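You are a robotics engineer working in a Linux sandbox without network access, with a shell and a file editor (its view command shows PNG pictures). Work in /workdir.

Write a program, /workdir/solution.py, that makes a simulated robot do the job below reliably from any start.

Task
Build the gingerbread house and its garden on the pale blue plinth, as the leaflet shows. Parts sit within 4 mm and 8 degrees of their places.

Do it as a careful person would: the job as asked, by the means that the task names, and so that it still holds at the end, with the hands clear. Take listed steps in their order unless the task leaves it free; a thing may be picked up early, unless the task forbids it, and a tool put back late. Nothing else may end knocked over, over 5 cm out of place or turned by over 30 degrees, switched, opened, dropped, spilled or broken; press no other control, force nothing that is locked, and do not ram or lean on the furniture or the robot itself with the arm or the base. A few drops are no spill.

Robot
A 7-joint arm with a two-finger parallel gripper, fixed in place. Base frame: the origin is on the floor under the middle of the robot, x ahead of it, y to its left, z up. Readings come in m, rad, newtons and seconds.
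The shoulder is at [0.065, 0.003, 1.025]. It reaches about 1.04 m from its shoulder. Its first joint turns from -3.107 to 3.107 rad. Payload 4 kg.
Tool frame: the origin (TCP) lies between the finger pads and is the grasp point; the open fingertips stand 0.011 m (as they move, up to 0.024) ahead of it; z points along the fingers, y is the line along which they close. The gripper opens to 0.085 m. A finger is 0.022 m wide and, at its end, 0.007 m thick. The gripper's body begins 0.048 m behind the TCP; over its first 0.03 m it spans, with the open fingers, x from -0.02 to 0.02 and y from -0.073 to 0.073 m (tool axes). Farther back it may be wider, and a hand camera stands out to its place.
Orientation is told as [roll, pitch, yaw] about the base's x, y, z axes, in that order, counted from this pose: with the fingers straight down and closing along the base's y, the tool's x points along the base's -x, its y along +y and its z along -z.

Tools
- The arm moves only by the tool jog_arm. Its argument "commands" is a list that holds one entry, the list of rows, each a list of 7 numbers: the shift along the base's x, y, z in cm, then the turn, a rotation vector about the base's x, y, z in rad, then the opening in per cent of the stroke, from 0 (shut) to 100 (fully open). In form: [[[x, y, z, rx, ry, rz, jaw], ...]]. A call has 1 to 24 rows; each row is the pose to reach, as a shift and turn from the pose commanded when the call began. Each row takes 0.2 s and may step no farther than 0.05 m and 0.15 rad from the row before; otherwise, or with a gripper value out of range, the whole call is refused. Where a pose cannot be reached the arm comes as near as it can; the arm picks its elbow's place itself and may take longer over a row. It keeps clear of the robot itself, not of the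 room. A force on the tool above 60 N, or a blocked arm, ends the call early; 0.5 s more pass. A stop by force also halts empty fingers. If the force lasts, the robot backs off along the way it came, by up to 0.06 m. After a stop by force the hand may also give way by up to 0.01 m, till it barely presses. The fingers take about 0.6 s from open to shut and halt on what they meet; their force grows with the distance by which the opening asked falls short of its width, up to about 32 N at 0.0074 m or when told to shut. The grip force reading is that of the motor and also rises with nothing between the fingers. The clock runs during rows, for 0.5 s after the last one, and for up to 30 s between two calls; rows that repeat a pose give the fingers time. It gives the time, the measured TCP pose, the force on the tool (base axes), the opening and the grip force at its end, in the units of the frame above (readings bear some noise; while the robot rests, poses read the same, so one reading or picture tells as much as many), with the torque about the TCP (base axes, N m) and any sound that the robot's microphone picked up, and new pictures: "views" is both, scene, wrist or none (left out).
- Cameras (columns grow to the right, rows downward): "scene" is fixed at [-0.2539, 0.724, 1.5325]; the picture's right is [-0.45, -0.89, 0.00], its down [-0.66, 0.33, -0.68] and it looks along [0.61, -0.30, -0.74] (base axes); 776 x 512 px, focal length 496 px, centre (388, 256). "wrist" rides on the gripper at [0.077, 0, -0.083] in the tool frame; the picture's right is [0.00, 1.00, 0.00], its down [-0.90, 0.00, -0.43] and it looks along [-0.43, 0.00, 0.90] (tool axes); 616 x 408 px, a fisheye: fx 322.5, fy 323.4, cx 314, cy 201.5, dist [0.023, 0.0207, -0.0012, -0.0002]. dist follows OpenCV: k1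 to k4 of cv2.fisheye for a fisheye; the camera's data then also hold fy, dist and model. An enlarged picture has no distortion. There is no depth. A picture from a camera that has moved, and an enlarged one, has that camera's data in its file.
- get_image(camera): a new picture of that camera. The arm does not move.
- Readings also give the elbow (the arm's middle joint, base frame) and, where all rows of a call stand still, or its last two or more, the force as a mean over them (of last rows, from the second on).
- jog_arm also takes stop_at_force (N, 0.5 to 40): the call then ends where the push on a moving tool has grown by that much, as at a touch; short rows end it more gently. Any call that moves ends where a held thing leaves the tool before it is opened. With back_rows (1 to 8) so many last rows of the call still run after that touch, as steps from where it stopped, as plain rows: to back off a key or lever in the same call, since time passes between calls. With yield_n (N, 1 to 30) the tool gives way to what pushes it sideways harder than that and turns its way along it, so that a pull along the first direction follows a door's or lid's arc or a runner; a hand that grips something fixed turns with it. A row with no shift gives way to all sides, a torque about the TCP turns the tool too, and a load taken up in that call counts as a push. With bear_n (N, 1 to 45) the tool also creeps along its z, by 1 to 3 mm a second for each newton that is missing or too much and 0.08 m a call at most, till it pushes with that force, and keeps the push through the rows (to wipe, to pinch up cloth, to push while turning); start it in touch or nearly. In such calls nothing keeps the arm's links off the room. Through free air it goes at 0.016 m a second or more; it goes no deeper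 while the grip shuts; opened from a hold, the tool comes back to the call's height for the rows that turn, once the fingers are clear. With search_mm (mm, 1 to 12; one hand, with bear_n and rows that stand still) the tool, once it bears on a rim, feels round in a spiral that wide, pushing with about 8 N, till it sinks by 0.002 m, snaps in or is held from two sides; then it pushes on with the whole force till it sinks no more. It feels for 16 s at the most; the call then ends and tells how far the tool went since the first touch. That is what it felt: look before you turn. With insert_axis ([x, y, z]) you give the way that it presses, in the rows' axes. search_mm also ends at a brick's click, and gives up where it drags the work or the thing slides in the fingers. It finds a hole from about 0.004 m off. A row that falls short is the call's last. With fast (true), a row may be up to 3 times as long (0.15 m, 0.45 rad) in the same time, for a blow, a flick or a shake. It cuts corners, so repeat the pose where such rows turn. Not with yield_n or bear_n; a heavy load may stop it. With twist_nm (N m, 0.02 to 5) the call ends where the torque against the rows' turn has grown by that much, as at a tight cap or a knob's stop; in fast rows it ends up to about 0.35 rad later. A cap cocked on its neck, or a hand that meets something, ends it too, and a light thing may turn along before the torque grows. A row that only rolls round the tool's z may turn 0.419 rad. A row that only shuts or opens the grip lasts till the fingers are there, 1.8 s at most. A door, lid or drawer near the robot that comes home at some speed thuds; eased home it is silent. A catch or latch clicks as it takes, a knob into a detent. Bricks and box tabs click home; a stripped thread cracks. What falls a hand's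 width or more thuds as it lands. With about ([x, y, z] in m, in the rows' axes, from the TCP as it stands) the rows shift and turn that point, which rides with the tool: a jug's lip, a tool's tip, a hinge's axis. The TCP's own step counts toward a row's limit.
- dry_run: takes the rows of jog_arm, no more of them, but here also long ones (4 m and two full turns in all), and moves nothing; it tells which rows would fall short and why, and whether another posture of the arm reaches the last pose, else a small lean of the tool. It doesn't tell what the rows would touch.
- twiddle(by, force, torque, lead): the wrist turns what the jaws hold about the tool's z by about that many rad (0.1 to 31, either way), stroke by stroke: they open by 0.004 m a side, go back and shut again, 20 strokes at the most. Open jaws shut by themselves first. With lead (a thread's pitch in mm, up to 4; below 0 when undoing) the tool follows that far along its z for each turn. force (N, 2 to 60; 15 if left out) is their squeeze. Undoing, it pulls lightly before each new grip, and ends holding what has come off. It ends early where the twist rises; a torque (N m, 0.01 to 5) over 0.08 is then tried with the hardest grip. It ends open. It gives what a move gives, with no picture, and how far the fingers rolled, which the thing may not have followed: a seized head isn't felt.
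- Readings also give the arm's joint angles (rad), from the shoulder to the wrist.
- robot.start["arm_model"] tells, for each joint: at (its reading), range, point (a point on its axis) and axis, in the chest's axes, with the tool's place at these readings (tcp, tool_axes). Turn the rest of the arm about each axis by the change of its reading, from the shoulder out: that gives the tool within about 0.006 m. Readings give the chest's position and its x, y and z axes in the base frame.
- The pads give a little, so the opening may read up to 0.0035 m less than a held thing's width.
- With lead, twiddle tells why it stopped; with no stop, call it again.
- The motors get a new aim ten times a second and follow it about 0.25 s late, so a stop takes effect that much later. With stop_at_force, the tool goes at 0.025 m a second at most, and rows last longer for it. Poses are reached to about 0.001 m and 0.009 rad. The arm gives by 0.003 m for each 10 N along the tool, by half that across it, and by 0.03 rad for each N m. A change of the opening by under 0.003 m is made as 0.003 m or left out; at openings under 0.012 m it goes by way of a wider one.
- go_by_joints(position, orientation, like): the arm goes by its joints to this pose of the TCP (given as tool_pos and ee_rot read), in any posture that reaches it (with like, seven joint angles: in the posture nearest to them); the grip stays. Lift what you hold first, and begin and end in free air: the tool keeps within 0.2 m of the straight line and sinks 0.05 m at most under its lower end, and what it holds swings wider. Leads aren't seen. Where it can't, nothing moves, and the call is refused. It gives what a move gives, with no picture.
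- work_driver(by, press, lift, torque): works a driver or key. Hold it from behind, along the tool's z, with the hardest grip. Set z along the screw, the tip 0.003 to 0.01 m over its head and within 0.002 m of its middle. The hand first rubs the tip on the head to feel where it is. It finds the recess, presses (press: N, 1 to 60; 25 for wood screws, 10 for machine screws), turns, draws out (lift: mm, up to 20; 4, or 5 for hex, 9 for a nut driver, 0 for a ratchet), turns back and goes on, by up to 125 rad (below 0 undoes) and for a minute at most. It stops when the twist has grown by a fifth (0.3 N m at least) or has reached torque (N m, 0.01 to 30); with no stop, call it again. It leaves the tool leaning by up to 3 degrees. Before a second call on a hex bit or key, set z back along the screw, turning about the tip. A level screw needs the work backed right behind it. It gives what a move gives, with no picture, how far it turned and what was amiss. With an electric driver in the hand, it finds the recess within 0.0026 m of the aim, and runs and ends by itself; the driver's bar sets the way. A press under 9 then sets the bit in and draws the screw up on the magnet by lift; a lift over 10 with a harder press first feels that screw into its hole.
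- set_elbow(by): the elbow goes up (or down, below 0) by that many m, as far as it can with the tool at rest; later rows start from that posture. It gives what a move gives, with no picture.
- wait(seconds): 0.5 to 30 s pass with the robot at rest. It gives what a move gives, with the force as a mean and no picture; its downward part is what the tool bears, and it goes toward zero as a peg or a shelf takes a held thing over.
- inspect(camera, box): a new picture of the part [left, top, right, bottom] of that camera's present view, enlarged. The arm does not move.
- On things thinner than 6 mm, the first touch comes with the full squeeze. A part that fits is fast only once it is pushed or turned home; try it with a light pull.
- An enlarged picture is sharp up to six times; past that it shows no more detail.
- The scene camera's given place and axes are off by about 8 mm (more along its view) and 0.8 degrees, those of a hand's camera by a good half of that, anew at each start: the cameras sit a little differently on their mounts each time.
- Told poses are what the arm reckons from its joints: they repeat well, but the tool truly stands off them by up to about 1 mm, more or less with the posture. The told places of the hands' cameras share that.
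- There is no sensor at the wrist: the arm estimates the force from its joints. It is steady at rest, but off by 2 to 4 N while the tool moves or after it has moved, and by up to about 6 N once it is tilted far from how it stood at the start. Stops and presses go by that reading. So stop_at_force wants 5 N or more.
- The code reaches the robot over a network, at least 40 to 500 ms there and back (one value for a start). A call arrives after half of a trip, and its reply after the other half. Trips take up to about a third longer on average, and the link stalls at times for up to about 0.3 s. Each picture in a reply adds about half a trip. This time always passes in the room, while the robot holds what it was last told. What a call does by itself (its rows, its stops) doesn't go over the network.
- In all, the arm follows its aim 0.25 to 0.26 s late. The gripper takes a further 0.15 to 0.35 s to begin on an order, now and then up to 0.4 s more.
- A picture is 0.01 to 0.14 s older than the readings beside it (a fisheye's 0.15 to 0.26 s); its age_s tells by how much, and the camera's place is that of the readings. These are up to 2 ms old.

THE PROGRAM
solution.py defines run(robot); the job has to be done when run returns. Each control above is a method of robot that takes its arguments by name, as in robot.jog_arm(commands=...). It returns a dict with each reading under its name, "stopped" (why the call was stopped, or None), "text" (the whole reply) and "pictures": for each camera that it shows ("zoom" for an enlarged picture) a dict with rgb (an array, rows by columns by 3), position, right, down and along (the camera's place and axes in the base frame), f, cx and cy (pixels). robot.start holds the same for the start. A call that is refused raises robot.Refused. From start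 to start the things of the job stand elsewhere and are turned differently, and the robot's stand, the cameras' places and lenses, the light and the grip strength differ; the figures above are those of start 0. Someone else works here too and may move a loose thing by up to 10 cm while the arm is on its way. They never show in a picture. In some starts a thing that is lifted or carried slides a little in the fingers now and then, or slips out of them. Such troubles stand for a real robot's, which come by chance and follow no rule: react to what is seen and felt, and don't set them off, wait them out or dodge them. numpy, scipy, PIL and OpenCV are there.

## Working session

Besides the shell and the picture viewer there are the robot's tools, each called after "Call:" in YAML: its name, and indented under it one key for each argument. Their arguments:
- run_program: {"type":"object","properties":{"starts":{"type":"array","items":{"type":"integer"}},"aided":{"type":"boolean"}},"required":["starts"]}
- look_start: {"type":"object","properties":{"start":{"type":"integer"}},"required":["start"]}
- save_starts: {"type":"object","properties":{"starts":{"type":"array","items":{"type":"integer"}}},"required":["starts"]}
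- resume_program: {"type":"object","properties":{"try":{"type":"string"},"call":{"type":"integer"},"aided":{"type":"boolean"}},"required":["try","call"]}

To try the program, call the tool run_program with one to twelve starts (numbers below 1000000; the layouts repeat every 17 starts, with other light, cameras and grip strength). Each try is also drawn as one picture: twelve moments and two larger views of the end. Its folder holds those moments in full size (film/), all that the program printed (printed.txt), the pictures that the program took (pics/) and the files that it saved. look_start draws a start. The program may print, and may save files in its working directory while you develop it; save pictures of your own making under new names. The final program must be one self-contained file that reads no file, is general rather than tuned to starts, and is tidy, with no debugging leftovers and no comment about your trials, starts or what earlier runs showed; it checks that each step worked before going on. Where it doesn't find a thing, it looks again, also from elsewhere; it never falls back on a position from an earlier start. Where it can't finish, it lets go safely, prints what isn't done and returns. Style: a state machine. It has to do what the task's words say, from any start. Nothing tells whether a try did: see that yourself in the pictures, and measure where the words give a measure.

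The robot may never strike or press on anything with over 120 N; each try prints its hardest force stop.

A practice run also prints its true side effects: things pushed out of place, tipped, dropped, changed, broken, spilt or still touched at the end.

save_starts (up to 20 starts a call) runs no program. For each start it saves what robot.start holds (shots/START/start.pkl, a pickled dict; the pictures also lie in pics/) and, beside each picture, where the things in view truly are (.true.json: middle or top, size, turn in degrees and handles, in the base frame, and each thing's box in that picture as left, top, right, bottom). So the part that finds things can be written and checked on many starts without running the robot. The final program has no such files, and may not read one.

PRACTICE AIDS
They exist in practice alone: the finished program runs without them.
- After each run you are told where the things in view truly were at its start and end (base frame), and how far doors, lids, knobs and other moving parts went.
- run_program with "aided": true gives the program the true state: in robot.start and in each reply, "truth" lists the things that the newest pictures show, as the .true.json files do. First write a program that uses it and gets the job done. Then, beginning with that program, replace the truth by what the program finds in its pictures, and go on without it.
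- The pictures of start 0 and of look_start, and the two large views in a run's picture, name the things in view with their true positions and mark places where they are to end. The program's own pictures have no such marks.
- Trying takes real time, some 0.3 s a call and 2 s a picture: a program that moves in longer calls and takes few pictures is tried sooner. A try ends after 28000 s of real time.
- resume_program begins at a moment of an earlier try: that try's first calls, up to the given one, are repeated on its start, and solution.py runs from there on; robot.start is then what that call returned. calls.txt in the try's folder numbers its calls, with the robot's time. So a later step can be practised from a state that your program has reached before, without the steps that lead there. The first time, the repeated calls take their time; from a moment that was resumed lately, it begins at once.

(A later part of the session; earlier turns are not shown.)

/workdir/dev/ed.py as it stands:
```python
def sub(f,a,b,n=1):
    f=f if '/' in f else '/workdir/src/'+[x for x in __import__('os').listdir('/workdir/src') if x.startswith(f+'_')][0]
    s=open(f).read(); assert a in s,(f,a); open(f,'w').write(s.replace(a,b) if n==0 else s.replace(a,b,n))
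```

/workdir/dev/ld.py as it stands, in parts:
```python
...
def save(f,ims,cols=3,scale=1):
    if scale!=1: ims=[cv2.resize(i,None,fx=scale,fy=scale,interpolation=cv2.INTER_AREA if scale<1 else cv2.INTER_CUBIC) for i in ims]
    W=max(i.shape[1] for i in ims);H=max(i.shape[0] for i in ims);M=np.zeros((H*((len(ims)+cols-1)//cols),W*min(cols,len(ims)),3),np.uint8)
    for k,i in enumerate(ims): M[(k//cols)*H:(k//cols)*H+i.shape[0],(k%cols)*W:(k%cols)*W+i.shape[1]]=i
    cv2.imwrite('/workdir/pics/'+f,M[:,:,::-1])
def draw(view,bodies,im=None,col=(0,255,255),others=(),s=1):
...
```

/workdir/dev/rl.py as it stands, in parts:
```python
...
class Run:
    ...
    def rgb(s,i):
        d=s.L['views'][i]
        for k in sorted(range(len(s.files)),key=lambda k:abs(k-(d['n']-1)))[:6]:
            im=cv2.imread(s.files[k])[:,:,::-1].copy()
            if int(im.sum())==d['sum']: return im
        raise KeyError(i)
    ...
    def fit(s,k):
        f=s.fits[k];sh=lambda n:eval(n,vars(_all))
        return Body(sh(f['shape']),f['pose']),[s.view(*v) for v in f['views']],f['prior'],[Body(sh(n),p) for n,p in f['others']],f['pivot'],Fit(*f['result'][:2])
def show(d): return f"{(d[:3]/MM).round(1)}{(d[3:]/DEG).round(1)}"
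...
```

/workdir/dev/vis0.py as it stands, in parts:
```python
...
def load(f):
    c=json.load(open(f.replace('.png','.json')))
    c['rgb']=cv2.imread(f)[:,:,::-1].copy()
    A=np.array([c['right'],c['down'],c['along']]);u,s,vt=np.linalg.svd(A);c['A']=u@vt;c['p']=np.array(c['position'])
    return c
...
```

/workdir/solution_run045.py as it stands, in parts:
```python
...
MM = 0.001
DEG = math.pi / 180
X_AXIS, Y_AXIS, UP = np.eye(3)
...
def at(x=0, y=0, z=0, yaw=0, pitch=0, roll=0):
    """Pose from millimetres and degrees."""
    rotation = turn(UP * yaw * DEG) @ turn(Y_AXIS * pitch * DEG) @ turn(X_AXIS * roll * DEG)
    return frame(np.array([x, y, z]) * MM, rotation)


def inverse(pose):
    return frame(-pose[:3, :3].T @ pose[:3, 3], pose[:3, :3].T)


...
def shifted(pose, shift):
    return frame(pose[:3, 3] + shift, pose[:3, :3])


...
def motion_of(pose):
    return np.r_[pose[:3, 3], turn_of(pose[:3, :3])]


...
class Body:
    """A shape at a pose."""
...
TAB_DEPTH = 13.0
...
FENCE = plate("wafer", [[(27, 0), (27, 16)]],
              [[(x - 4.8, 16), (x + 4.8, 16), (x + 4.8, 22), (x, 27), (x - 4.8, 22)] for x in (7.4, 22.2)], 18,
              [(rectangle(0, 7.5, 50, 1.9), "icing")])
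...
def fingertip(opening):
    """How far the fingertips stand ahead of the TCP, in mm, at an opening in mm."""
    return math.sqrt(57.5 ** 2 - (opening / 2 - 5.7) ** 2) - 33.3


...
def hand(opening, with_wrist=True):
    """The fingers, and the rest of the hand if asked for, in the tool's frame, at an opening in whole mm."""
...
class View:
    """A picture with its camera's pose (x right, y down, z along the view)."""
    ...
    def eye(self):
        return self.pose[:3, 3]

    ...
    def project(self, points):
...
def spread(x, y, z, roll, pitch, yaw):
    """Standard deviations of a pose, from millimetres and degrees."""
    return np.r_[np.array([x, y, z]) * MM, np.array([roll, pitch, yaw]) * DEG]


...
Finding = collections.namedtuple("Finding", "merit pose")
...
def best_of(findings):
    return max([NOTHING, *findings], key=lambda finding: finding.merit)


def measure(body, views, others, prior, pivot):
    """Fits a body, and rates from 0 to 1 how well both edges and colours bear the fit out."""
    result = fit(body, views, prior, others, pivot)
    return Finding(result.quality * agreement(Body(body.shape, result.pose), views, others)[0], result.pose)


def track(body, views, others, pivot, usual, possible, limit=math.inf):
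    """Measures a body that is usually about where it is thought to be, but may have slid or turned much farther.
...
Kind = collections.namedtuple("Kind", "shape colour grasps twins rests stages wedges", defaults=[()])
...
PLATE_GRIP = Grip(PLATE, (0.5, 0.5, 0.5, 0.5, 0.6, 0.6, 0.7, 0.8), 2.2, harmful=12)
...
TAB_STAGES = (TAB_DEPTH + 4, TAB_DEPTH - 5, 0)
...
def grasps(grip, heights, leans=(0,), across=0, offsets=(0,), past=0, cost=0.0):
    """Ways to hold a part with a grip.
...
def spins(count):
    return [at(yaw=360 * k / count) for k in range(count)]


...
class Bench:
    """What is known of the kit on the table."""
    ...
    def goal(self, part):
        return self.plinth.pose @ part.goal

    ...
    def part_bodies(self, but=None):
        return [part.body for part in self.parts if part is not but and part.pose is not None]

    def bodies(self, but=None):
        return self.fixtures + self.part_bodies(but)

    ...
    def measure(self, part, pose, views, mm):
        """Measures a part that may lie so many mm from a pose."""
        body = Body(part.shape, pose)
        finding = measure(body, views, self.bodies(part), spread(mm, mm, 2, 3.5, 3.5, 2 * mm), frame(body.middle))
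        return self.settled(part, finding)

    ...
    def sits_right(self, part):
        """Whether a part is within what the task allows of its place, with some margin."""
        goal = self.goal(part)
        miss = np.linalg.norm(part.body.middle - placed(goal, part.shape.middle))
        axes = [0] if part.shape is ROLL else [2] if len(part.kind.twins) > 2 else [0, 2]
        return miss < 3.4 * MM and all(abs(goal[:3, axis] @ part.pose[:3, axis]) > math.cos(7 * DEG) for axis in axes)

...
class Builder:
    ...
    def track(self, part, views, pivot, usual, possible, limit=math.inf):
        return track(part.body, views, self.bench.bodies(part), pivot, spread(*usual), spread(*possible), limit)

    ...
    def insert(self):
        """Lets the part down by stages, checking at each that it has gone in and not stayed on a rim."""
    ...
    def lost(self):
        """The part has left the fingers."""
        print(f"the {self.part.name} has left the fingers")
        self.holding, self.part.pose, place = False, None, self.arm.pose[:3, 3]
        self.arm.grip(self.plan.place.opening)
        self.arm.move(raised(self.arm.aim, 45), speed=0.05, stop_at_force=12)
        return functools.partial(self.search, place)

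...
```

```bash
cd /workdir && tail -60 runs/046_start112/log.txt | cut -c1-170; cat src/h_plan.py
```

```text
[836 t1443 c174] insert  w6.9 g2.8 F[ 0.  0. -0.] off[ 0.8 -0.3 17.8][-0.1 -0.2 -0.3] done=False
   fit226 sight_held PLINTH q0.49 d[ 0.3 -1.4  0.6][ 0.  -0.  -0.1]
   fit227 sight_held FENCE m0.40 d[-1.  -0.4  1.5][0.  1.2 0. ]
   fit228 sight_held PLINTH q0.38 d[ 0.3 -0.1  0.4][ 0. -0. -0.]
   fit229 sight_held FENCE m0.37 d[-2.1 -0.7  7.1][-0.3 15.3  0.1]
[847 t1456 c175] withdraw  w7.1 g3.7 F[-2.  0.  4.] off[-3.5 -1.2  7.7][-0.4 17.9 -0.3] done=False
[848 t1460 c175] align  w6.9 g2.8 F[ 2.  0. -0.] off[-3.5 -1.2  7.7][-0.4 17.9 -0.3] done=False
   fit230 sight_held PLINTH q0.50 d[ 0.3 -1.4  0.5][ 0. -0.  0.]
   fit231 sight_held FENCE m0.37 d[ 0.3 -0.1  0.6][-0.1 -1.   0.3]
[853 t1465 c176] align  w6.9 g2.9 F[1. 0. 1.] off[-2.  -0.8 17.5][-0.5 16.9 -0. ] done=False
   fit232 sight_held PLINTH q0.56 d[ 0.3 -0.5  0.1][ 0. -0. -0.]
   fit233 sight_held FENCE m0.40 d[0.4 0.2 0.8][-0.  -0.7 -0.2]
[857 t1466 c176] insert  w6.9 g3.0 F[1. 0. 1.] off[-0.6 -0.2 18.1][ 0.   0.3 -0.4] done=False
   fit234 sight_held PLINTH q0.66 d[ 0.5 -0.7 -0. ][-0. -0.  0.]
   fit235 sight_held FENCE m0.42 d[1.4 0.2 2.7][-0.1 -6.6  0.1]
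   fit236 sight_held PLINTH q0.70 d[ 0.5 -0.6  0. ][-0. -0.  0.]
   fit237 sight_held FENCE m0.41 d[-0.6  0.1  4.4][  0.3 -11.4  -0.2]
[868 t1479 c177] withdraw  w6.9 g3.3 F[ 1. -0.  6.] off[ 1.5 -0.4  7.8][  0.2 -17.6   0.2] done=False
[869 t1483 c177] align  w7.1 g3.6 F[ 1. -1. -1.] off[ 1.5 -0.4  7.8][  0.2 -17.6   0.2] done=False
   fit238 sight_held PLINTH q0.59 d[ 0.2 -0.6  0.1][ 0.  0. -0.]
   fit239 sight_held FENCE m0.42 d[-0.   0.2  0.3][0.1 0.7 0.2]
[874 t1488 c178] align  w7.1 g3.3 F[-0. -0.  1.] off[ 1.5  0.3 18.7][  0.5 -16.8   0.3] done=False
   fit240 sight_held PLINTH q0.47 d[ 0.4 -1.4  0.3][-0.  -0.  -0.1]
   fit241 sight_held FENCE m0.41 d[ 0.3 -0.2  0.1][ 0.1 -1.3 -0.2]
[879 t1494 c178] align  w6.9 g3.5 F[-0. -1.  0.] off[ 1.3 -0.2 17.2][-0.  -2.  -0.6] done=False
   fit242 sight_held PLINTH q0.44 d[ 0.4 -0.1  0.4][ 0. -0. -0.]
   fit243 sight_held FENCE m0.47 d[ 0.  -0.   0.1][ 0.1  0.5 -0.2]
[884 t1499 c179] align  w6.9 g2.8 F[ 1. -0. -1.] off[-1.4  0.2 16.8][-0.1  1.8  0. ] done=False
   fit244 sight_held PLINTH q0.47 d[ 0.5 -0.   0.4][ 0. -0.  0.]
   fit245 sight_held FENCE m0.43 d[ 0.2 -0.1 -0. ][ 0.   0.5 -0.2]
[888 t1500 c179] insert  w6.9 g2.8 F[ 1. -0. -1.] off[ 0.2 -0.2 16.9][-0.   0.2 -0. ] done=False
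   fit246 sight_held PLINTH q0.51 d[0.6 0.1 0.1][0.  0.  0.1]
   fit247 sight_held FENCE m0.44 d[ 0.1 -0.  -0.2][ 0.   0.7 -0.3]
   fit248 sight_held PLINTH q0.50 d[ 0.5 -1.8  0.3][0. 0. 0.]
   fit249 sight_held FENCE m0.33 d[ 0.  -0.2 -0.6][ 0.2 -2.4  0.2]
[899 t1512 c180] release  w6.9 g3.0 F[2. 0. 2.] off[ 1.7 -0.7  3.7][ 0.1 -2.6  0.4] done=False
[901 t1519 c180] check  w15.6 g0.2 F[ 0.  1. -1.] off[0. 0. 0.][0. 0. 0.] done=False
   fit250 confirm FENCE m0.54 d[-1.4 -0.8  0.1][-1.1  0.7  0.4]
[904 t1520 c181] choose left fence w15.6 g0.1 F[ 0.  1. -2.] off[-1.4 -0.8  0.1][-1.1  0.7  0.4] done=True
[904 t1520 c181] review  w15.6 g0.1 F[ 0.  1. -2.] 
   fit251 review PLINTH m0.56 d[0.1 0.2 0. ][0.  0.  0.1]
   fit252 review PLINTH m0.56 d[0.1 0.2 0. ][0.  0.  0.1]
   fit253 confirm WALL m0.58 d[-1.   0.1 -0.1][ 0.   0.1 -0.1]
   fit254 confirm PANEL m0.57 d[ 0.5 -0.  -1.1][-0.6  0.5 -0.2]
   fit255 confirm PANEL m0.51 d[ 0.4  1.1 -0.8][-0.4 -0.1  0.1]
   fit256 confirm ROLL m0.63 d[0.1 0.4 0.2][-0.4 -0.   0. ]
   fit257 confirm CHIMNEY m0.41 d[-0.  -0.1  0. ][-0.4 -0.3 -0. ]
   fit258 confirm LIGHT_TREE m0.54 d[-0.5  0.2 -1.1][-0.6 -0.1  0.5]
   fit259 confirm LIGHT_TREE m0.55 d[ 0.6 -0.7 -1. ][-0.7 -0.3  0.9]
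   fit260 confirm DOOR m0.57 d[ 0.8  0.2 -0.7][ 0.2 -0.3  0. ]
   fit261 confirm FIGURE m0.54 d[ 0.5  0.2 -1.3][-0.5  0.2 -0.5]
   fit262 confirm ORANGE_GUMDROP m0.76 d[-0.   0.1 -0.8][-0.3  0.2  0.1]
   seated orange gumdrop m0.69 [-42. -70.   3.] up[0. 0. 1.] x[1. 0. 0.]
   fit263 confirm PURPLE_GUMDROP m0.81 d[-0.1  0.1 -0.1][-0.3 -0.5 -0.1]
   seated purple gumdrop m0.80 [ -42. -108.    3.] up[0. 0. 1.] x[ 1. -0.  0.]
   fit264 confirm CANDY m0.44 d[ 0.1  0.6 -0.1][-0.1  0.1  0. ]
   fit265 confirm CANDY m0.47 d[ 0.  -0.1 -0.7][-0.3 -0.3 -0.4]
   fit266 confirm FENCE m0.33 d[-1.1 -0.6 -0.4][-2.   0.1 -0.2]
   fit267 confirm FENCE m0.33 d[ 2.1  1.7 -0.3][ 2.1 -0.6 -0.4]
[929 t1569 c195] finish  w15.6 g0.1 F[ 1.  0. -1.] 


# ---------------------------------------------------------------------------------------------------- planning

CLEAR, ROOMY, TIGHT = 15 * MM, 8 * MM, 0.6 * MM
EASY, DETOUR, HOPELESS = 13.0, 3.0, 45.0
Pick = collections.namedtuple("Pick", "cost pose opening")
Place = collections.namedtuple("Place", "cost goal route stages retreat opening")
Plan = collections.namedtuple("Plan", "cost grasp pick place final")
Viewpoint = collections.namedtuple("Viewpoint", "cost sight tool")


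def crowding(movers, bodies):
    """A cost that grows as the movers come near the bodies, and is prohibitive where they touch."""
    distances = gaps(movers, bodies, ROOMY)
    return 3 * ((1 - distances / ROOMY) ** 2).sum() + HOPELESS * (distances.min() < TIGHT)


def cheapest(options, bound=HOPELESS):
    """The cheapest outcome under a bound; each option is a least cost and a function that works out the rest."""
    best = None
    for least, work_out in sorted(options, key=lambda option: option[0]):
        if least >= bound:
            break
        outcome = work_out(least)
        if outcome is not None and outcome.cost < bound:
            best, bound = outcome, outcome.cost
    return best


def wariness(part, tool):
    """A cost for a pose of the tool that is like one at which something went wrong with the part."""
    return sum(2.5 * max(0.0, 1 - np.abs((tool - other) * [1, 1, 1, 40]).max() / 0.7) for other in part.mishaps)


def raised(pose, mm):
    return shifted(pose, mm * MM * UP)


def swept(shape, *poses):
    """A shape at short steps along the straight lines between some poses."""
    counts = [math.ceil(np.linalg.norm((end - start)[:3, 3]) / (11 * MM)) for start, end in zip(poses, poses[1:])]
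    return [Body(shape, between(start, end, step / count)) for start, end, count in zip(poses, poses[1:], counts)
            for step in range(count)] + [Body(shape, poses[-1])]


class Planner:
    """Chooses grasps, ways and viewpoints that the arm reaches and that keep the hand off everything else."""

    def __init__(self, arm, cameras, bench):
        self.arm, self.cameras, self.bench = arm, cameras, bench

    def strain(self, tool):
        """A cost that grows as the joints come near their limits, at a pose and over it."""
        if tool[2, 2] > -0.4 or abs(tool[2, 1]) > 0.65:
            return HOPELESS
        slack = min(self.arm.slack(tool), self.arm.slack(raised(tool, 80)))
        wound = abs(self.arm.joints_for(tool)[6]) > 2.9
        return HOPELESS if slack < 0.08 else 6 * max(0.0, 0.45 - slack) + 0.7 * wound

    def pick(self, part, pose, grasp, bound=HOPELESS):
        """The best way to come down with a grasp on a part at a pose."""
        bodies = self.bench.bodies(part) + [self.bench.leaflet(placed(pose, part.shape.corners))]

        def work_out(twin, opening, least):
            tool = twin @ grasp.pose
            cost = crowding(swept(hand(opening), raised(tool, 60), tool), bodies)
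            return Pick(least + cost + 3 * (1 - self.visible(part, twin, tool)) ** 2, twin, opening)

        options = []
        for twin in (pose @ twin for twin in part.kind.twins):
            tool = twin @ grasp.pose
            cost = self.strain(tool) + 30 * tool[2, 1] ** 2 + wariness(part, tool)
            options += [(cost + extra, functools.partial(work_out, twin, round(grasp.grip.width + play)))
                        for play, extra in ((13, 0), (7, 0.5))]
        return cheapest(options, bound)

    def routes(self, entry):
        """Ways for a part to get over its goal: straight, from the front, or askew between the gables.

        Askew, it swings shut like a door from inside the house, so that neither end can catch on a gable's edge.
        """
        front = shifted(entry, -45 * MM * self.bench.kit[:3, 0])
        inward = unit((placed(self.bench.plinth.pose, HOUSE_MIDDLE) - entry[:3, 3]) * [1, 1, 0])
        askew = [shifted(entry, 19 * MM * inward) @ at(yaw=twist) for twist in (25, -25)]
        return [(0.0, [raised(entry, 25), entry]), (0.8, [raised(front, 20), front, entry]),
                *[(0.3, [raised(pose, 60), pose, entry]) for pose in askew]]

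    def place(self, part, goal, stages, grasp, bound=HOPELESS):
        """The best way to bring a part to a goal with a grasp, and to leave it there."""
        bodies = self.bench.bodies(part) + [self.bench.leaflet()]
        closed, opening = round(grasp.grip.width), round(grasp.grip.width + 9)

        def bring(twin, route, least):
            way = [raised(route[0], 50), *route]
            cost = crowding(swept(hand(closed), *(pose @ grasp.pose for pose in way)), bodies)
            cost += crowding(swept(part.shape, *way[:-1]), bodies)
            cost += 3 * (1 - self.visible(part, route[-1], route[-1] @ grasp.pose))
            return Place(least + cost, twin, route, stages, None, opening)

        def leave(place, tool, retreat, least):
            hands = swept(hand(opening), tool, shifted(tool, retreat), raised(shifted(tool, retreat), 50))
            return place._replace(cost=least + crowding(hands, bodies), retreat=retreat)

        def work_out(twin, least):
            tool = raised(twin, stages[-1]) @ grasp.pose
            if gaps([Body(hand(opening), tool)], bodies, ROOMY).min() < TIGHT:
                return None
            place = cheapest([(least + extra + 0.5 * self.strain(route[0] @ grasp.pose),
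                               functools.partial(bring, twin, route))
                              for extra, route in self.routes(raised(twin, stages[0]))], bound)
            ways = [UP, -tool[:3, 2], -self.bench.kit[:3, 0]]
            return place and cheapest([(place.cost + 0.1 * rank, functools.partial(leave, place, tool, way * 45 * MM))
                                       for rank, way in enumerate(ways) if abs(way @ tool[:3, 1]) < 0.15], bound)

        tools = [goal @ twin @ grasp.pose for twin in part.kind.twins]
        return cheapest([(self.strain(tool) + 30 * twin[2, 1] ** 2 + wariness(part, tool),
                          functools.partial(work_out, goal @ twin))
                         for twin, tool in zip(part.kind.twins, tools)], bound)

    def visible(self, part, pose, tool):
        """The share of a part at a pose that the rest of the kit leaves open to the wrist camera."""
        points = placed(pose, part.shape.cloud[::len(part.shape.cloud) // 40 + 1])
        eye = (tool @ self.cameras.mount)[:3, 3]
        return 1 - np.any([body.hides(points, eye) for body in self.bench.part_bodies(part)], 0).mean()

    def transfer(self, part, goal, stages, final):
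        """The best plan for taking a part to a goal with one grasp, or None."""
        def work_out(grasp, least):
            pick = self.pick(part, part.pose, grasp, HOPELESS - least)
            place = pick and self.place(part, goal, stages, grasp, HOPELESS - least - pick.cost)
            return place and Plan(least + pick.cost + place.cost, grasp, pick, place, final)

        return cheapest([(grasp.cost, functools.partial(work_out, grasp)) for grasp in part.kind.grasps])

    def stations(self, part):
        """Where a part can be set down for a while, and by which stages: vacant slots, or a free spot of the mat."""
        bench, shape = self.bench, part.shape
        foot = shape.corners[shape.corners[:, 2] < -10 * MM]
        slots = [(bench.kit @ other.home, part.kind.stages) for other in bench.parts if other.home is not None and (
            other is part or other.done and len(foot) and other.shape.distance(foot).max() < 0.1 * MM)]
        if slots and part.pose[2, 2] > 0.9:
            return slots
        obstacles, edge = [bench.plinth, *bench.fixtures[3:], *bench.part_bodies(part)], round(shape.radius / MM)

        def worth(spot):
            column = spot + np.outer(np.arange(3, 40, 6) * MM, UP)
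            room = min(body.distance(column, shape.radius + 0.05) for body in obstacles) - shape.radius
            return min(room, 3 * room - 0.03) - 0.25 * abs(np.linalg.norm((spot - self.arm.shoulder)[:2]) - 0.55)

        spot = max((bench.point(x, y, MAT_Z) for x in range(edge - 165, 125 - edge, 15)
                    for y in range(edge - 415, 415 - edge, 15)), key=worth)
        return slots + [(lying(shape, frame(rotation=bench.kit[:3, :3]) @ spin @ rest, spot), (12, 0))
                        for rest in part.kind.rests for spin in spins(8)]

    def plan(self, part):
        """The first leg of the best way for a part to its place, with up to two stops for a new grasp, or None."""
        goal, stages = self.bench.goal(part), part.kind.stages
        direct = self.transfer(part, goal, stages, True)
        if direct is not None and direct.cost < EASY:
            return direct

        def costs(way, *where):
            outcomes = [way(part, *where, grasp) for grasp in part.kind.grasps]
            return np.array([math.inf if outcome is None else outcome.cost + grasp.cost / 2
                             for outcome, grasp in zip(outcomes, part.kind.grasps)])

        stations = self.stations(part)
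        table = np.array([costs(self.pick, pose) for pose, _ in stations])
        onward = (table + costs(self.place, goal, stages)).min(1)
        onward = np.minimum(onward, ((table[:, None] + table).min(2) + DETOUR + onward).min(1))
        totals = (table + costs(self.pick, part.pose)).min(1) + DETOUR + onward
        for index in np.argsort(totals):
            if totals[index] < (math.inf if direct is None else direct.cost):
                leg = self.transfer(part, *stations[index], False)
                if leg is not None:
                    return leg
        return direct

    def removal(self, part):
        """The best plan for taking a part off the house and setting it down out of the way, or None."""
        legs = [self.transfer(part, *station, False) for station in self.stations(part)]
        return min(filter(None, legs), key=lambda leg: leg.cost, default=None)

    def refuge(self, part, grasp):
        """The best way to set a held part down out of the way, or None."""
        places = [self.place(part, pose, stages, grasp) for pose, stages in self.stations(part)]
        return min(filter(None, places), key=lambda place: place.cost, default=None)

    def viewpoints(self, target, distance, count, part=None):
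        """Tool poses from which the wrist camera sees a point from well different directions."""
        bodies, options = self.bench.bodies(), []
        for heading, tilt in itertools.product(np.arange(0, 360, 20) * DEG, (0.1, 0.35, 0.6, 0.8)):
            tool = self.cameras.tool_for(target, distance, heading, tilt)
            if self.arm.slack(tool) > 0.15 and abs(self.arm.joints_for(tool)[6]) < 2.9:
                options.append((abs(tilt - 0.4), unit(target - (tool @ self.cameras.mount)[:3, 3]), tool))

        def work_out(sight, tool, least):
            room = gaps([Body(hand(round(self.arm.opening)), tool)], [*bodies, self.bench.leaflet([target])], 0.02)
            unseen = 0 if part is None else 1 - self.visible(part, part.pose, tool)
            return Viewpoint(least + 4 * unseen + HOPELESS * (room.min() < 0.02), sight, tool)

        chosen, joints = [], self.arm.joints
        for _ in range(count):
            best = cheapest([(cost + 0.15 * np.abs(self.arm.joints_for(tool) - joints).max()
                              + sum(4 * max(0.0, 0.65 - np.linalg.norm(sight - other.sight)) for other in chosen),
                              functools.partial(work_out, sight, tool)) for cost, sight, tool in options])
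            if best is not None:
                chosen.append(best)
                joints = self.arm.joints_for(best.tool)
        return [viewpoint.tool for viewpoint in chosen]

    def crossing(self, goal, carried):
        """The lowest arch on which the hand, with what it carries, gets from over where it is to over a goal."""
        bodies, shapes = self.bench.bodies(carried), [(hand(round(self.arm.opening)), np.eye(4))]
        if carried is not None:
            shapes.append((carried.shape, carried.held))
        tools, rises = [self.arm.aim, *self.arm.course(self.arm.aim, goal)], []
        for tool in tools:
            for rise in np.arange(0, 0.25, 0.008):
                lifted = self.arm.within_reach(shifted(tool, rise * UP))
                if gaps([Body(shape, lifted @ offset) for shape, offset in shapes], bodies, CLEAR).min() >= CLEAR:
                    break
            rises.append(rise)
        arch = np.array(rises)
        for first, last in itertools.combinations(range(len(arch)), 2):
            chord = np.linspace(rises[first], rises[last], last - first + 1)
            arch[first:last + 1] = np.maximum(arch[first:last + 1], chord)
        return [self.arm.within_reach(shifted(tool, rise * UP)) for tool, rise in zip(tools, arch)]
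```

```bash
cd /workdir/dev && cat ld.py | head -40; cat > t112.py <<'E'
from rl import *
import json
R=Run('046_start112');S=R.L['snaps'][-1]
bench=Bench(S['kit'])
for p,(pose,done) in zip(bench.parts,S['parts']): p.pose,p.done=bench.goal(p),True
d='/workdir/runs/045_start112/pics/'
w0=json.load(open(d+'000_wrist.json'))
v0=[v for v in R.L['views'] if v['camera']=='wrist'][-1]
mount=inverse(v0['tool'])@v0['pose']@inverse(S['errors']['wrist'])
def pic(n):
    j=json.load(open(d+n+'.json'));j['rgb']=cv2.imread(d+n+'.png')[:,:,::-1].copy();return j
def view(n,camera,tool,width,shade=1.0):
    v=View(pic(n));v.pose=v.pose@S['errors'][camera];v.white=S['whites'][camera];v.shade=shade
    v.blockers=[Body(hand(width,camera=='scene'),tool)];return v
def toolof(n): return View(pic(n)).pose@inverse(mount)
part=bench.parts[-1];goal=bench.goal(part)
if __name__=='__main__':
    ims=[]
    def wedges(half,tab):
        a=math.degrees(math.atan2(13,half+tab-1.5))
        return [at(x=s*half)@at(pitch=s*a)@at(x=-s*half) for s in (1,-1)]+[at(z=13)]
    t=toolof('929_wrist');print(show(motion_of(inverse(goal)@t)))
    t2=shifted(t,45*MM*UP)
    sets={'check':[view('936_zoom','wrist',t2,16),view('937_zoom','scene',t2,16)],
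      'review':[view(f'{k}_wrist','wrist',toolof(f'{k}_wrist'),16,0) for k in (941,946,950,954,959,963)]}
    for name,V in sets.items():
        f=track(Body(FENCE,goal),V,bench.bodies(part),goal,spread(1.2,1.2,1.2,2,2,2),spread(3,3,3,3,3,3))
        print(name,'track',round(f.merit,2),show(motion_of(inverse(goal)@f.pose)))
        F=[f]
        for w in [at()]+wedges(27,18):
            g=bench.measure(part,goal@w,V,2);print('  wedge',show(motion_of(w)),round(g.merit,2),show(motion_of(inverse(goal)@g.pose)));F.append(g)
        g=best_of(F)
        for v in V:
            im=draw(v,[Body(FENCE,f.pose)],v.rgb.copy(),(255,0,255),bench.bodies(part));im=draw(v,[Body(FENCE,g.pose)],im,(0,255,255),bench.bodies(part))
            if name=='review':
                c=v.project(goal[:3,3]).astype(int);c=np.clip(c,60,v.size-60);im=im[c[1]-60:c[1]+60,c[0]-60:c[0]+60]
            sc=420/max(im.shape[:2]);ims.append(cv2.resize(im,None,fx=sc,fy=sc))
    save('m.png',ims,4)
E
python t112.py
```

```text
import glob,json,sys,os,pickle
_src=''.join(open(f).read() for f in sorted(glob.glob('/workdir/src/[a-y]_*.py')))
open('/workdir/dev/_all.py','w').write(_src)
from _all import *
def pic(f):
    c=json.load(open(f.replace('.png','.json')));c['rgb']=cv2.imread(f)[:,:,::-1].copy();return c
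def save(f,ims,cols=3,scale=1):
    if scale!=1: ims=[cv2.resize(i,None,fx=scale,fy=scale,interpolation=cv2.INTER_AREA if scale<1 else cv2.INTER_CUBIC) for i in ims]
    W=max(i.shape[1] for i in ims);H=max(i.shape[0] for i in ims);M=np.zeros((H*((len(ims)+cols-1)//cols),W*min(cols,len(ims)),3),np.uint8)
    for k,i in enumerate(ims): M[(k//cols)*H:(k//cols)*H+i.shape[0],(k%cols)*W:(k%cols)*W+i.shape[1]]=i
    cv2.imwrite('/workdir/pics/'+f,M[:,:,::-1])
def draw(view,bodies,im=None,col=(0,255,255),others=(),s=1):
    if im is None: im=view.rgb.copy() if s==1 else cv2.resize(view.rgb,None,fx=s,fy=s,interpolation=cv2.INTER_CUBIC)
    for b in bodies:
        P,T,n1,n2,out,L,c=b.shape.edges;R=b.pose[:3,:3];P=placed(b.pose,P);e=view.eye-P
        f1=((n1@R.T)*e).sum(1)>0;f2=((n2@R.T)*e).sum(1)>0;d=(n1*n2).sum(1)
        k=(f1!=f2)|(f1&f2&((d<.85)|(d>.9999)));k&=view.sees(P,[*bodies,*others])
        for p,t,l in zip(P[k],T[k]@R.T,L[k]):
            u=((view.project([p-t*l*.3,p+t*l*.3])+.5)*s-.5)*16
            cv2.line(im,tuple(u[0].astype(int)),tuple(u[1].astype(int)),col,1,cv2.LINE_AA,4)
    return im
np.set_printoptions(suppress=True,linewidth=200)
[-0.6  0.2 34.6][ -0.2 178.   -0.1]
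check track 0.35 [1.3 0.9 1.4][0.8 1.8 0.5]
  wedge [0. 0. 0.][0. 0. 0.] 0.38 [1.4 0.8 6.4][ 0.7 -4.9  0.5]
  wedge [1.1 0.  7.7][ 0.  16.6  0. ] 0.27 [2.2 0.6 5.7][ 0.1 17.3  0.7]
  wedge [-1.1  0.   7.7][  0.  -16.6   0. ] 0.45 [2.7 1.1 7.6][  1.7 -16.8   0.4]
  wedge [ 0.  0. 13.][0. 0. 0.] 0.36 [0.  0.7 8.6][ 0.7 -2.1  0.4]
review track 0.37 [-0.1 -1.8  7. ][ -4.3 -13.3  -0.5]
  wedge [0. 0. 0.][0. 0. 0.] 0.15 [-2.  -2.5  0.6][-5.2 -1.8 -0.3]
  wedge [1.1 0.  7.7][ 0.  16.6  0. ] 0.09 [ 3.7 -1.6  8. ][-4.  12.5 -2.1]
  wedge [-1.1  0.   7.7][  0.  -16.6   0. ] 0.38 [ 0.8 -1.2  8. ][ -2.7 -17.    0.2]
  wedge [ 0.  0. 13.][0. 0. 0.] 0.26 [-2.  -1.5 10.6][-6.  -3.7 -0.8]
```

View /workdir/pics/m.png

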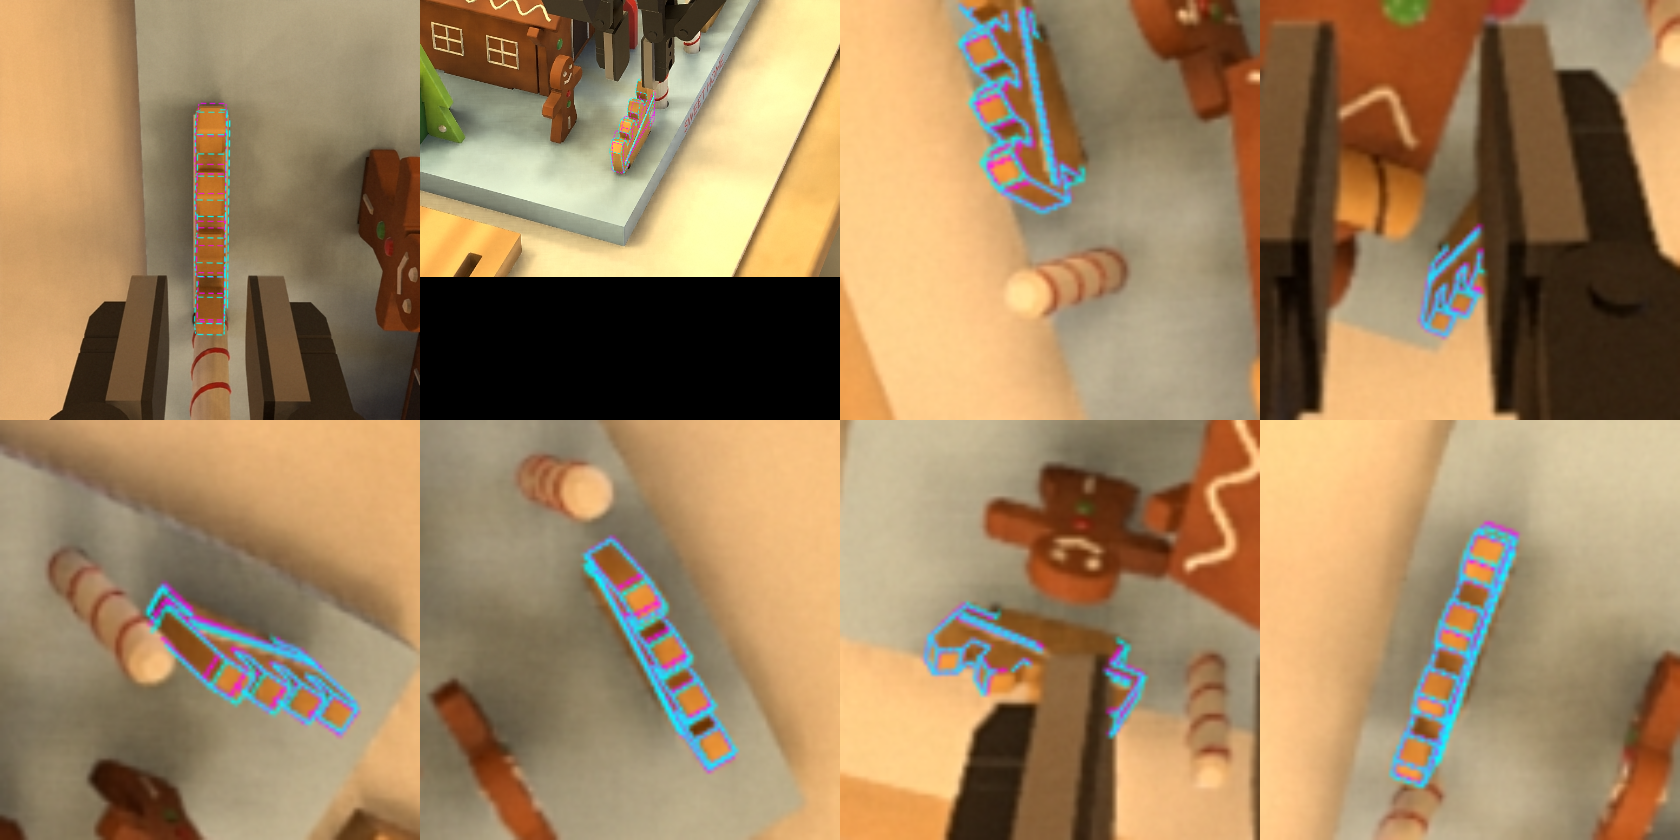

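```bash
cd /workdir && cp -r src src_bak7 && python - <<'E'
import sys;sys.path.insert(0,'dev')
from ed import sub
sub('f','''def plate_kind(shape, colour, heights, twins=1, stages=TAB_STAGES, offsets=(0,)):
    holds = grasps(PLATE_GRIP, heights, (0, 12, 22, 32, 42), offsets=offsets)
    return Kind(shape, colour, holds, spins(twins), [at(roll=90)], stages)
''','''def on_rim(shape):
    """The ways a plate can stand with one end of its tab, or with both, on the rim of its slot."""
    x, _, z = shape.corners.T / MM
    if z.min() > -1:
        return []
    shoulder, foot = x[np.abs(z) < 0.1].max(), x[z < 0.1 - TAB_DEPTH].max()
    tilt = math.atan2(TAB_DEPTH, shoulder + foot) / DEG
    return [at(x=end * shoulder, pitch=end * tilt) @ at(x=-end * shoulder) for end in (1, -1)] + [at(z=TAB_DEPTH)]


def plate_kind(shape, colour, heights, twins=1, stages=TAB_STAGES, offsets=(0,)):
    holds = grasps(PLATE_GRIP, heights, (0, 12, 22, 32, 42), offsets=offsets)
    return Kind(shape, colour, holds, spins(twins), [at(roll=90)], stages, on_rim(shape))
''')
E
cd dev && cat > tw.py <<'E'
from rl import *
import time
for name in sys.argv[1:]:
    R=Run(name);S=R.L['snaps'][-1];bench=Bench(S['kit'])
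    for k,f in enumerate(R.fits):
        if f['who'] not in('confirm','examine'): continue
        b,V,prior,O,pv,r=R.fit(k)
        for v in V: v.shade=f['shade']
        part=min((p for p in bench.parts if p.shape is b.shape),key=lambda p:np.linalg.norm((bench.goal(p)-b.pose)[:3,3]))
        goal=bench.goal(part)
        if not part.kind.wedges or len(part.kind.twins)>2 or np.linalg.norm((goal-b.pose)[:3,3])>0.02: continue
        bench.bodies=lambda but=None:O
        t=time.process_time()
        F=[Finding(r.quality,r.pose)]+[bench.measure(part,goal@w,V,2) for w in (at(),*part.kind.wedges)]
        ok=[]
        for g in F: part.pose=g.pose;ok.append(bench.sits_right(part))
        good=max([g.merit for g,o in zip(F,ok) if o]+[0]);bad=max([g.merit for g,o in zip(F,ok) if not o]+[0])
        print(name,k,f['state'],part.name,f'good {good:.2f} bad {bad:.2f}','FALSE' if bad>good else 'near' if bad>.85*good else '',' '.join(f"{g.merit:.2f}{'+' if o else '-'}" for g,o in zip(F,ok)),show(motion_of(inverse(goal)@best_of(F).pose)) if bad>good else '',f'{time.process_time()-t:.1f}s',flush=True)
E
export OMP_NUM_THREADS=1 OPENBLAS_NUM_THREADS=1
(python tw.py 044_start92 044_start93 044_start94 044_start95 044_start96 044_start98 046_start112 > tw1.txt 2>&1 &) ; sleep 3; python tw.py 044_start99 044_start100 044_start101 044_start102 044_start103 044_start104 > tw2.txt 2>&1; sleep 30; cat tw1.txt tw2.txt | wc -l; cat tw1.txt tw2.txt | grep -E "FALSE|near|Error"; tail -3 tw1.txt
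```

```text
194
044_start92 235 review left wall good 0.60 bad 0.53 near 0.60+ 0.57+ 0.14- 0.32- 0.53-  0.3s
044_start93 171 check figure good 0.00 bad 0.55 FALSE 0.55- 0.53- 0.15- 0.12- 0.26- [ 2.  -1.2  3.2][0.4 0.3 0.2] 0.2s
044_start93 244 check left fence good 0.29 bad 0.27 near 0.28+ 0.29+ 0.27- 0.15- 0.16-  0.2s
044_start96 166 check figure good 0.00 bad 0.57 FALSE 0.57- 0.28- 0.18- 0.13- 0.26- [ 2.7 -1.4  3.2][ 0.3  0.3 -0.2] 0.1s
044_start96 235 check left fence good 0.28 bad 0.27 near 0.28+ 0.27- 0.24- 0.08- 0.12-  0.2s
044_start98 224 check right fence good 0.28 bad 0.24 near 0.28+ 0.28+ 0.23- 0.23- 0.24-  0.2s
044_start102 226 check right fence good 0.26 bad 0.25 near 0.26+ 0.26+ 0.25- 0.22- 0.12-  0.2s
044_start103 277 review left wall good 0.81 bad 0.71 near 0.81+ 0.40- 0.05- 0.53- 0.71-  0.2s
044_start103 290 review right fence good 0.28 bad 0.24 near 0.27+ 0.28+ 0.16- 0.11- 0.24-  0.3s
046_start112 261 review figure good 0.54 bad 0.22  0.54+ 0.54+ 0.13- 0.14- 0.22-  0.4s
046_start112 266 review right fence good 0.33 bad 0.14  0.33+ 0.33+ 0.13- 0.14- 0.11-  0.4s
046_start112 267 review left fence good 0.34 bad 0.16  0.33+ 0.34+ 0.16- 0.16- 0.11-  0.4s
```

```bash
cd /workdir/dev && cat > t112b.py <<'E'
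from t112 import *
grip=PLATE_GRIP
t=toolof('929_wrist');rel=inverse(goal)@t
g=min(part.kind.grasps+[x._replace(pose=at(yaw=180)@x.pose) for x in part.kind.grasps],key=lambda g:np.abs(g.pose-rel).max());print(show(motion_of(g.pose)))
anchor=inverse(g.pose);ims=[]
for w,a,b in(('912','913','914'),('918','919','920'),('924','925','926'),('929','930','932')):
    tool=toolof(w+'_wrist')
    pose,q=fit(bench.plinth,[view(w+'_wrist','wrist',tool,7,0)],spread(0.7,0.7,0.7,.1,.1,.2),bench.part_bodies(part))
    drift=bench.plinth.pose@inverse(pose) if q>.4 else np.eye(4);print('plinth',round(q,2),(drift@bench.kit-bench.kit)[:3,3].round(4))
    tool=drift@tool
    V=[view(a+'_zoom','wrist',tool,7),view(b+'_zoom','scene',tool,7)];V[0].pose=drift@V[0].pose
    usual,possible=np.array([(0.5,0.4,1.5,0.7,2,1.2),(2.2,0.5,4,0.7,6,1.5)])
    pads=tool@at(z=fingertip(7)-8,pitch=math.atan2(-tool[2,0],-tool[2,2])/DEG)
    O=bench.bodies(part)
    f=track(Body(FENCE,tool@anchor),V,O,pads,spread(*usual),spread(*possible),3.5)
    print(w,'exp',show(motion_of(inverse(goal)@tool@anchor)),'got',round(f.merit,2),show(motion_of(inverse(goal)@f.pose)))
    F=[f]
    for wd in part.kind.wedges:
        h=measure(Body(FENCE,goal@wd),V,O,spread(*usual),pads);print('   wedge',round(h.merit,2),show(motion_of(inverse(goal)@h.pose)));F.append(h)
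    ch=motion_of(inverse(tool@anchor)@f.pose)
    if np.linalg.norm(ch[:3])>2.5*MM or np.linalg.norm(ch[3:])>3*DEG: anchor=inverse(tool)@f.pose
    for v in V:
        im=draw(v,[Body(FENCE,f.pose)],v.rgb.copy(),(255,0,255),O)
        if v is V[1]:
            c=v.project(goal[:3,3]+10*MM*UP).astype(int);c=np.clip(c,120,v.size-120);im=im[c[1]-120:c[1]+120,c[0]-120:c[0]+120]
        sc=420/max(im.shape[:2]);ims.append(cv2.resize(im,None,fx=sc,fy=sc))
save('m.png',ims,4)
E
python t112b.py
```

```text
[-0.  -0.  30.2][  0. 180.   0.]
plinth 0.52 [-0.0007  0.0002 -0.    ]
912 exp [-0.6 -0.1 46.1][-0.4 -0.1  0.1] got 0.3 [ 0.   0.3 42.6][-0.6  0.2  0.2]
   wedge 0.08 [0.  0.5 7.2][ 0.3 17.7  0.6]
   wedge 0.08 [-0.3  0.3  8. ][  0.4 -17.7   0.9]
   wedge 0.07 [ 0.5  0.2 12.3][ 0.1 -0.6 -0.1]
plinth 0.51 [-0.0013  0.0004 -0.0011]
918 exp [-1.   0.1 16.8][-0.4 -0.3  0.2] got 0.27 [-1.   0.3 16.9][-0.4  1.8  0.6]
   wedge 0.21 [-0.7  0.3  7.1][-0.1 19.3  0.3]
   wedge 0.11 [-1.4  0.6  5.8][  0.2 -16.8   0.4]
   wedge 0.25 [-0.4  0.3 15.8][-0.3  2.1  0.5]
plinth 0.4 [-0.0008  0.001  -0.0005]
924 exp [ 0.5 -0.3  8.8][-0.2 -1.7  0.3] got 0.29 [1.5 0.  9.7][ 0.4 -4.3  0.6]
   wedge 0.22 [-0.2  0.2  6.7][ 0.5 20.2  0.7]
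   wedge 0.19 [-1.4  0.2  6.2][  0.2 -16.9   1.1]
   wedge 0.29 [ 1.2  0.  10. ][ 0.4 -4.6  0.6]
plinth 0.46 [-0.0016  0.0008 -0.0002]
929 exp [-0.5  0.   0.8][-0.2 -1.7  0.2] got 0.27 [2.2 0.5 7.6][  0.4 -17.7   0.6]
   wedge 0.14 [1.7 0.2 8.9][-0.  14.   0.4]
   wedge 0.21 [-0.3  0.2  9.5][ -0.1 -16.1   0.3]
   wedge 0.15 [-0.2  0.3 11. ][-0.1 -1.   0.2]
```

View /workdir/pics/m.png

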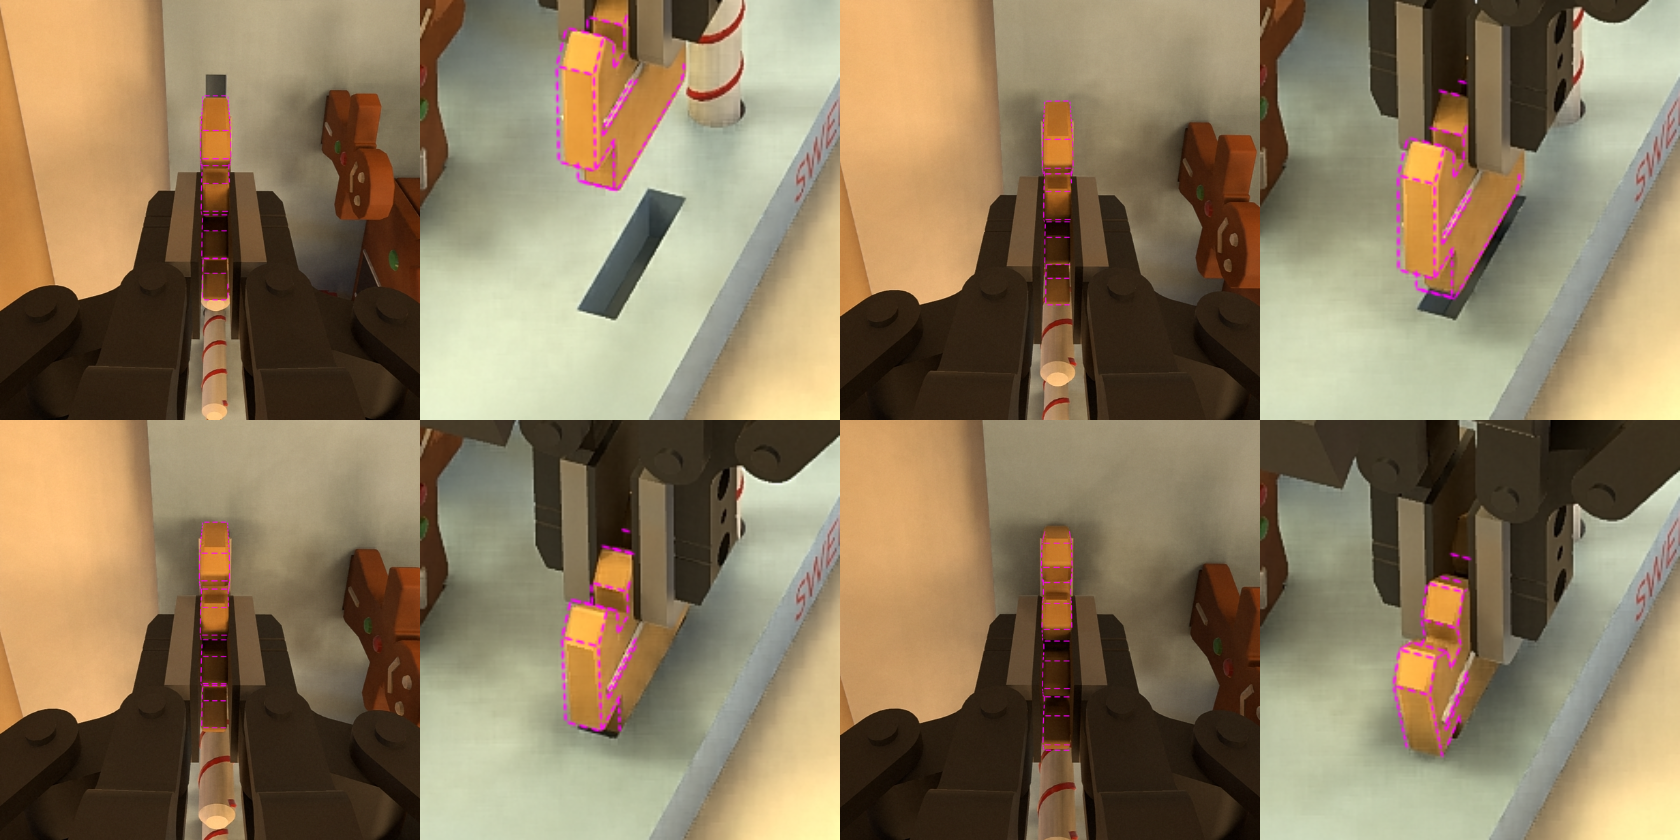

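```bash
cd /workdir && grep -H "left the fingers" runs/0[2-4]*/printed.txt | sed 's/printed.txt//' | awk -F: '{print $2}' | sort | uniq -c | sort -rn; grep -H "left the fingers" runs/0[2-4]*/printed.txt | sed 's/printed.txt//;s/runs.//;s/has left the fingers//' | tr '\n' ';'; grep -n "seated\|sits_right\|\.track(\|[^.]track(" src/*.py
```

```text
      4 the left roof panel has left the fingers
      3 the orange gumdrop has left the fingers
      2 the chimney has left the fingers
      1 the ridge roll has left the fingers
023_start40/:the chimney ;024_start49/:the orange gumdrop ;026_start53/:the chimney ;027_start54/:the left roof panel ;028_start53/:the left roof panel ;028_start59/:the ridge roll ;028_start63/:the orange gumdrop ;029_start66/:the orange gumdrop ;044_start102/:the left roof panel ;045_start112/:the left roof panel ;src/c_vision.py:261:def track(body, views, others, pivot, usual, possible, limit=math.inf):
src/f_parts.py:242:    def seated(self, part, views):
src/f_parts.py:260:    def sits_right(self, part):
src/i_builder.py:91:    def track(self, part, views, pivot, usual, possible, limit=math.inf):
src/i_builder.py:92:        return track(part.body, views, self.bench.bodies(part), pivot, spread(*usual), spread(*possible), limit)
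src/i_builder.py:174:            merit, pose = track(bench.plinth, views, bench.part_bodies(), bench.plinth.pose,
src/i_builder.py:209:            finding = best_of([bench.locate(part, views, around), bench.seated(part, views)])
src/i_builder.py:214:            finding = best_of([finding, bench.locate(part, views), bench.seated(part, views)])
src/i_builder.py:224:        finding = bench.settled(part, self.track(part, views, frame(place), (2, 2, 2, 3.5, 3.5, 4), (4, 4, 2, 4, 4, 8)))
src/i_builder.py:226:            finding = best_of([finding, bench.at_rest(part, views, bench.ground(place)), bench.seated(part, views)])
src/i_builder.py:233:        part.done = bench.sits_right(part)
src/i_builder.py:240:        return self.track(self.part, views, pivot, (1.2, 1.2, 0.5, 1, 1, 2), (4, 4, 0.5, 1, 1, 5))
src/i_builder.py:322:        merit, pose = self.track(part, views, pads, usual, possible, 3.5)
src/i_builder.py:399:        finding = self.track(part, views, part.pose, (1.2, 1.2, 1.2, 2, 2, 2), (3, 3, 3, 3, 3, 3))
src/i_builder.py:400:        merit, pose = best_of([finding, self.bench.seated(part, views)]) if part.kind.wedges else finding
src/i_builder.py:402:        part.done = merit > 2 * part.seen and self.bench.sits_right(part)
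```

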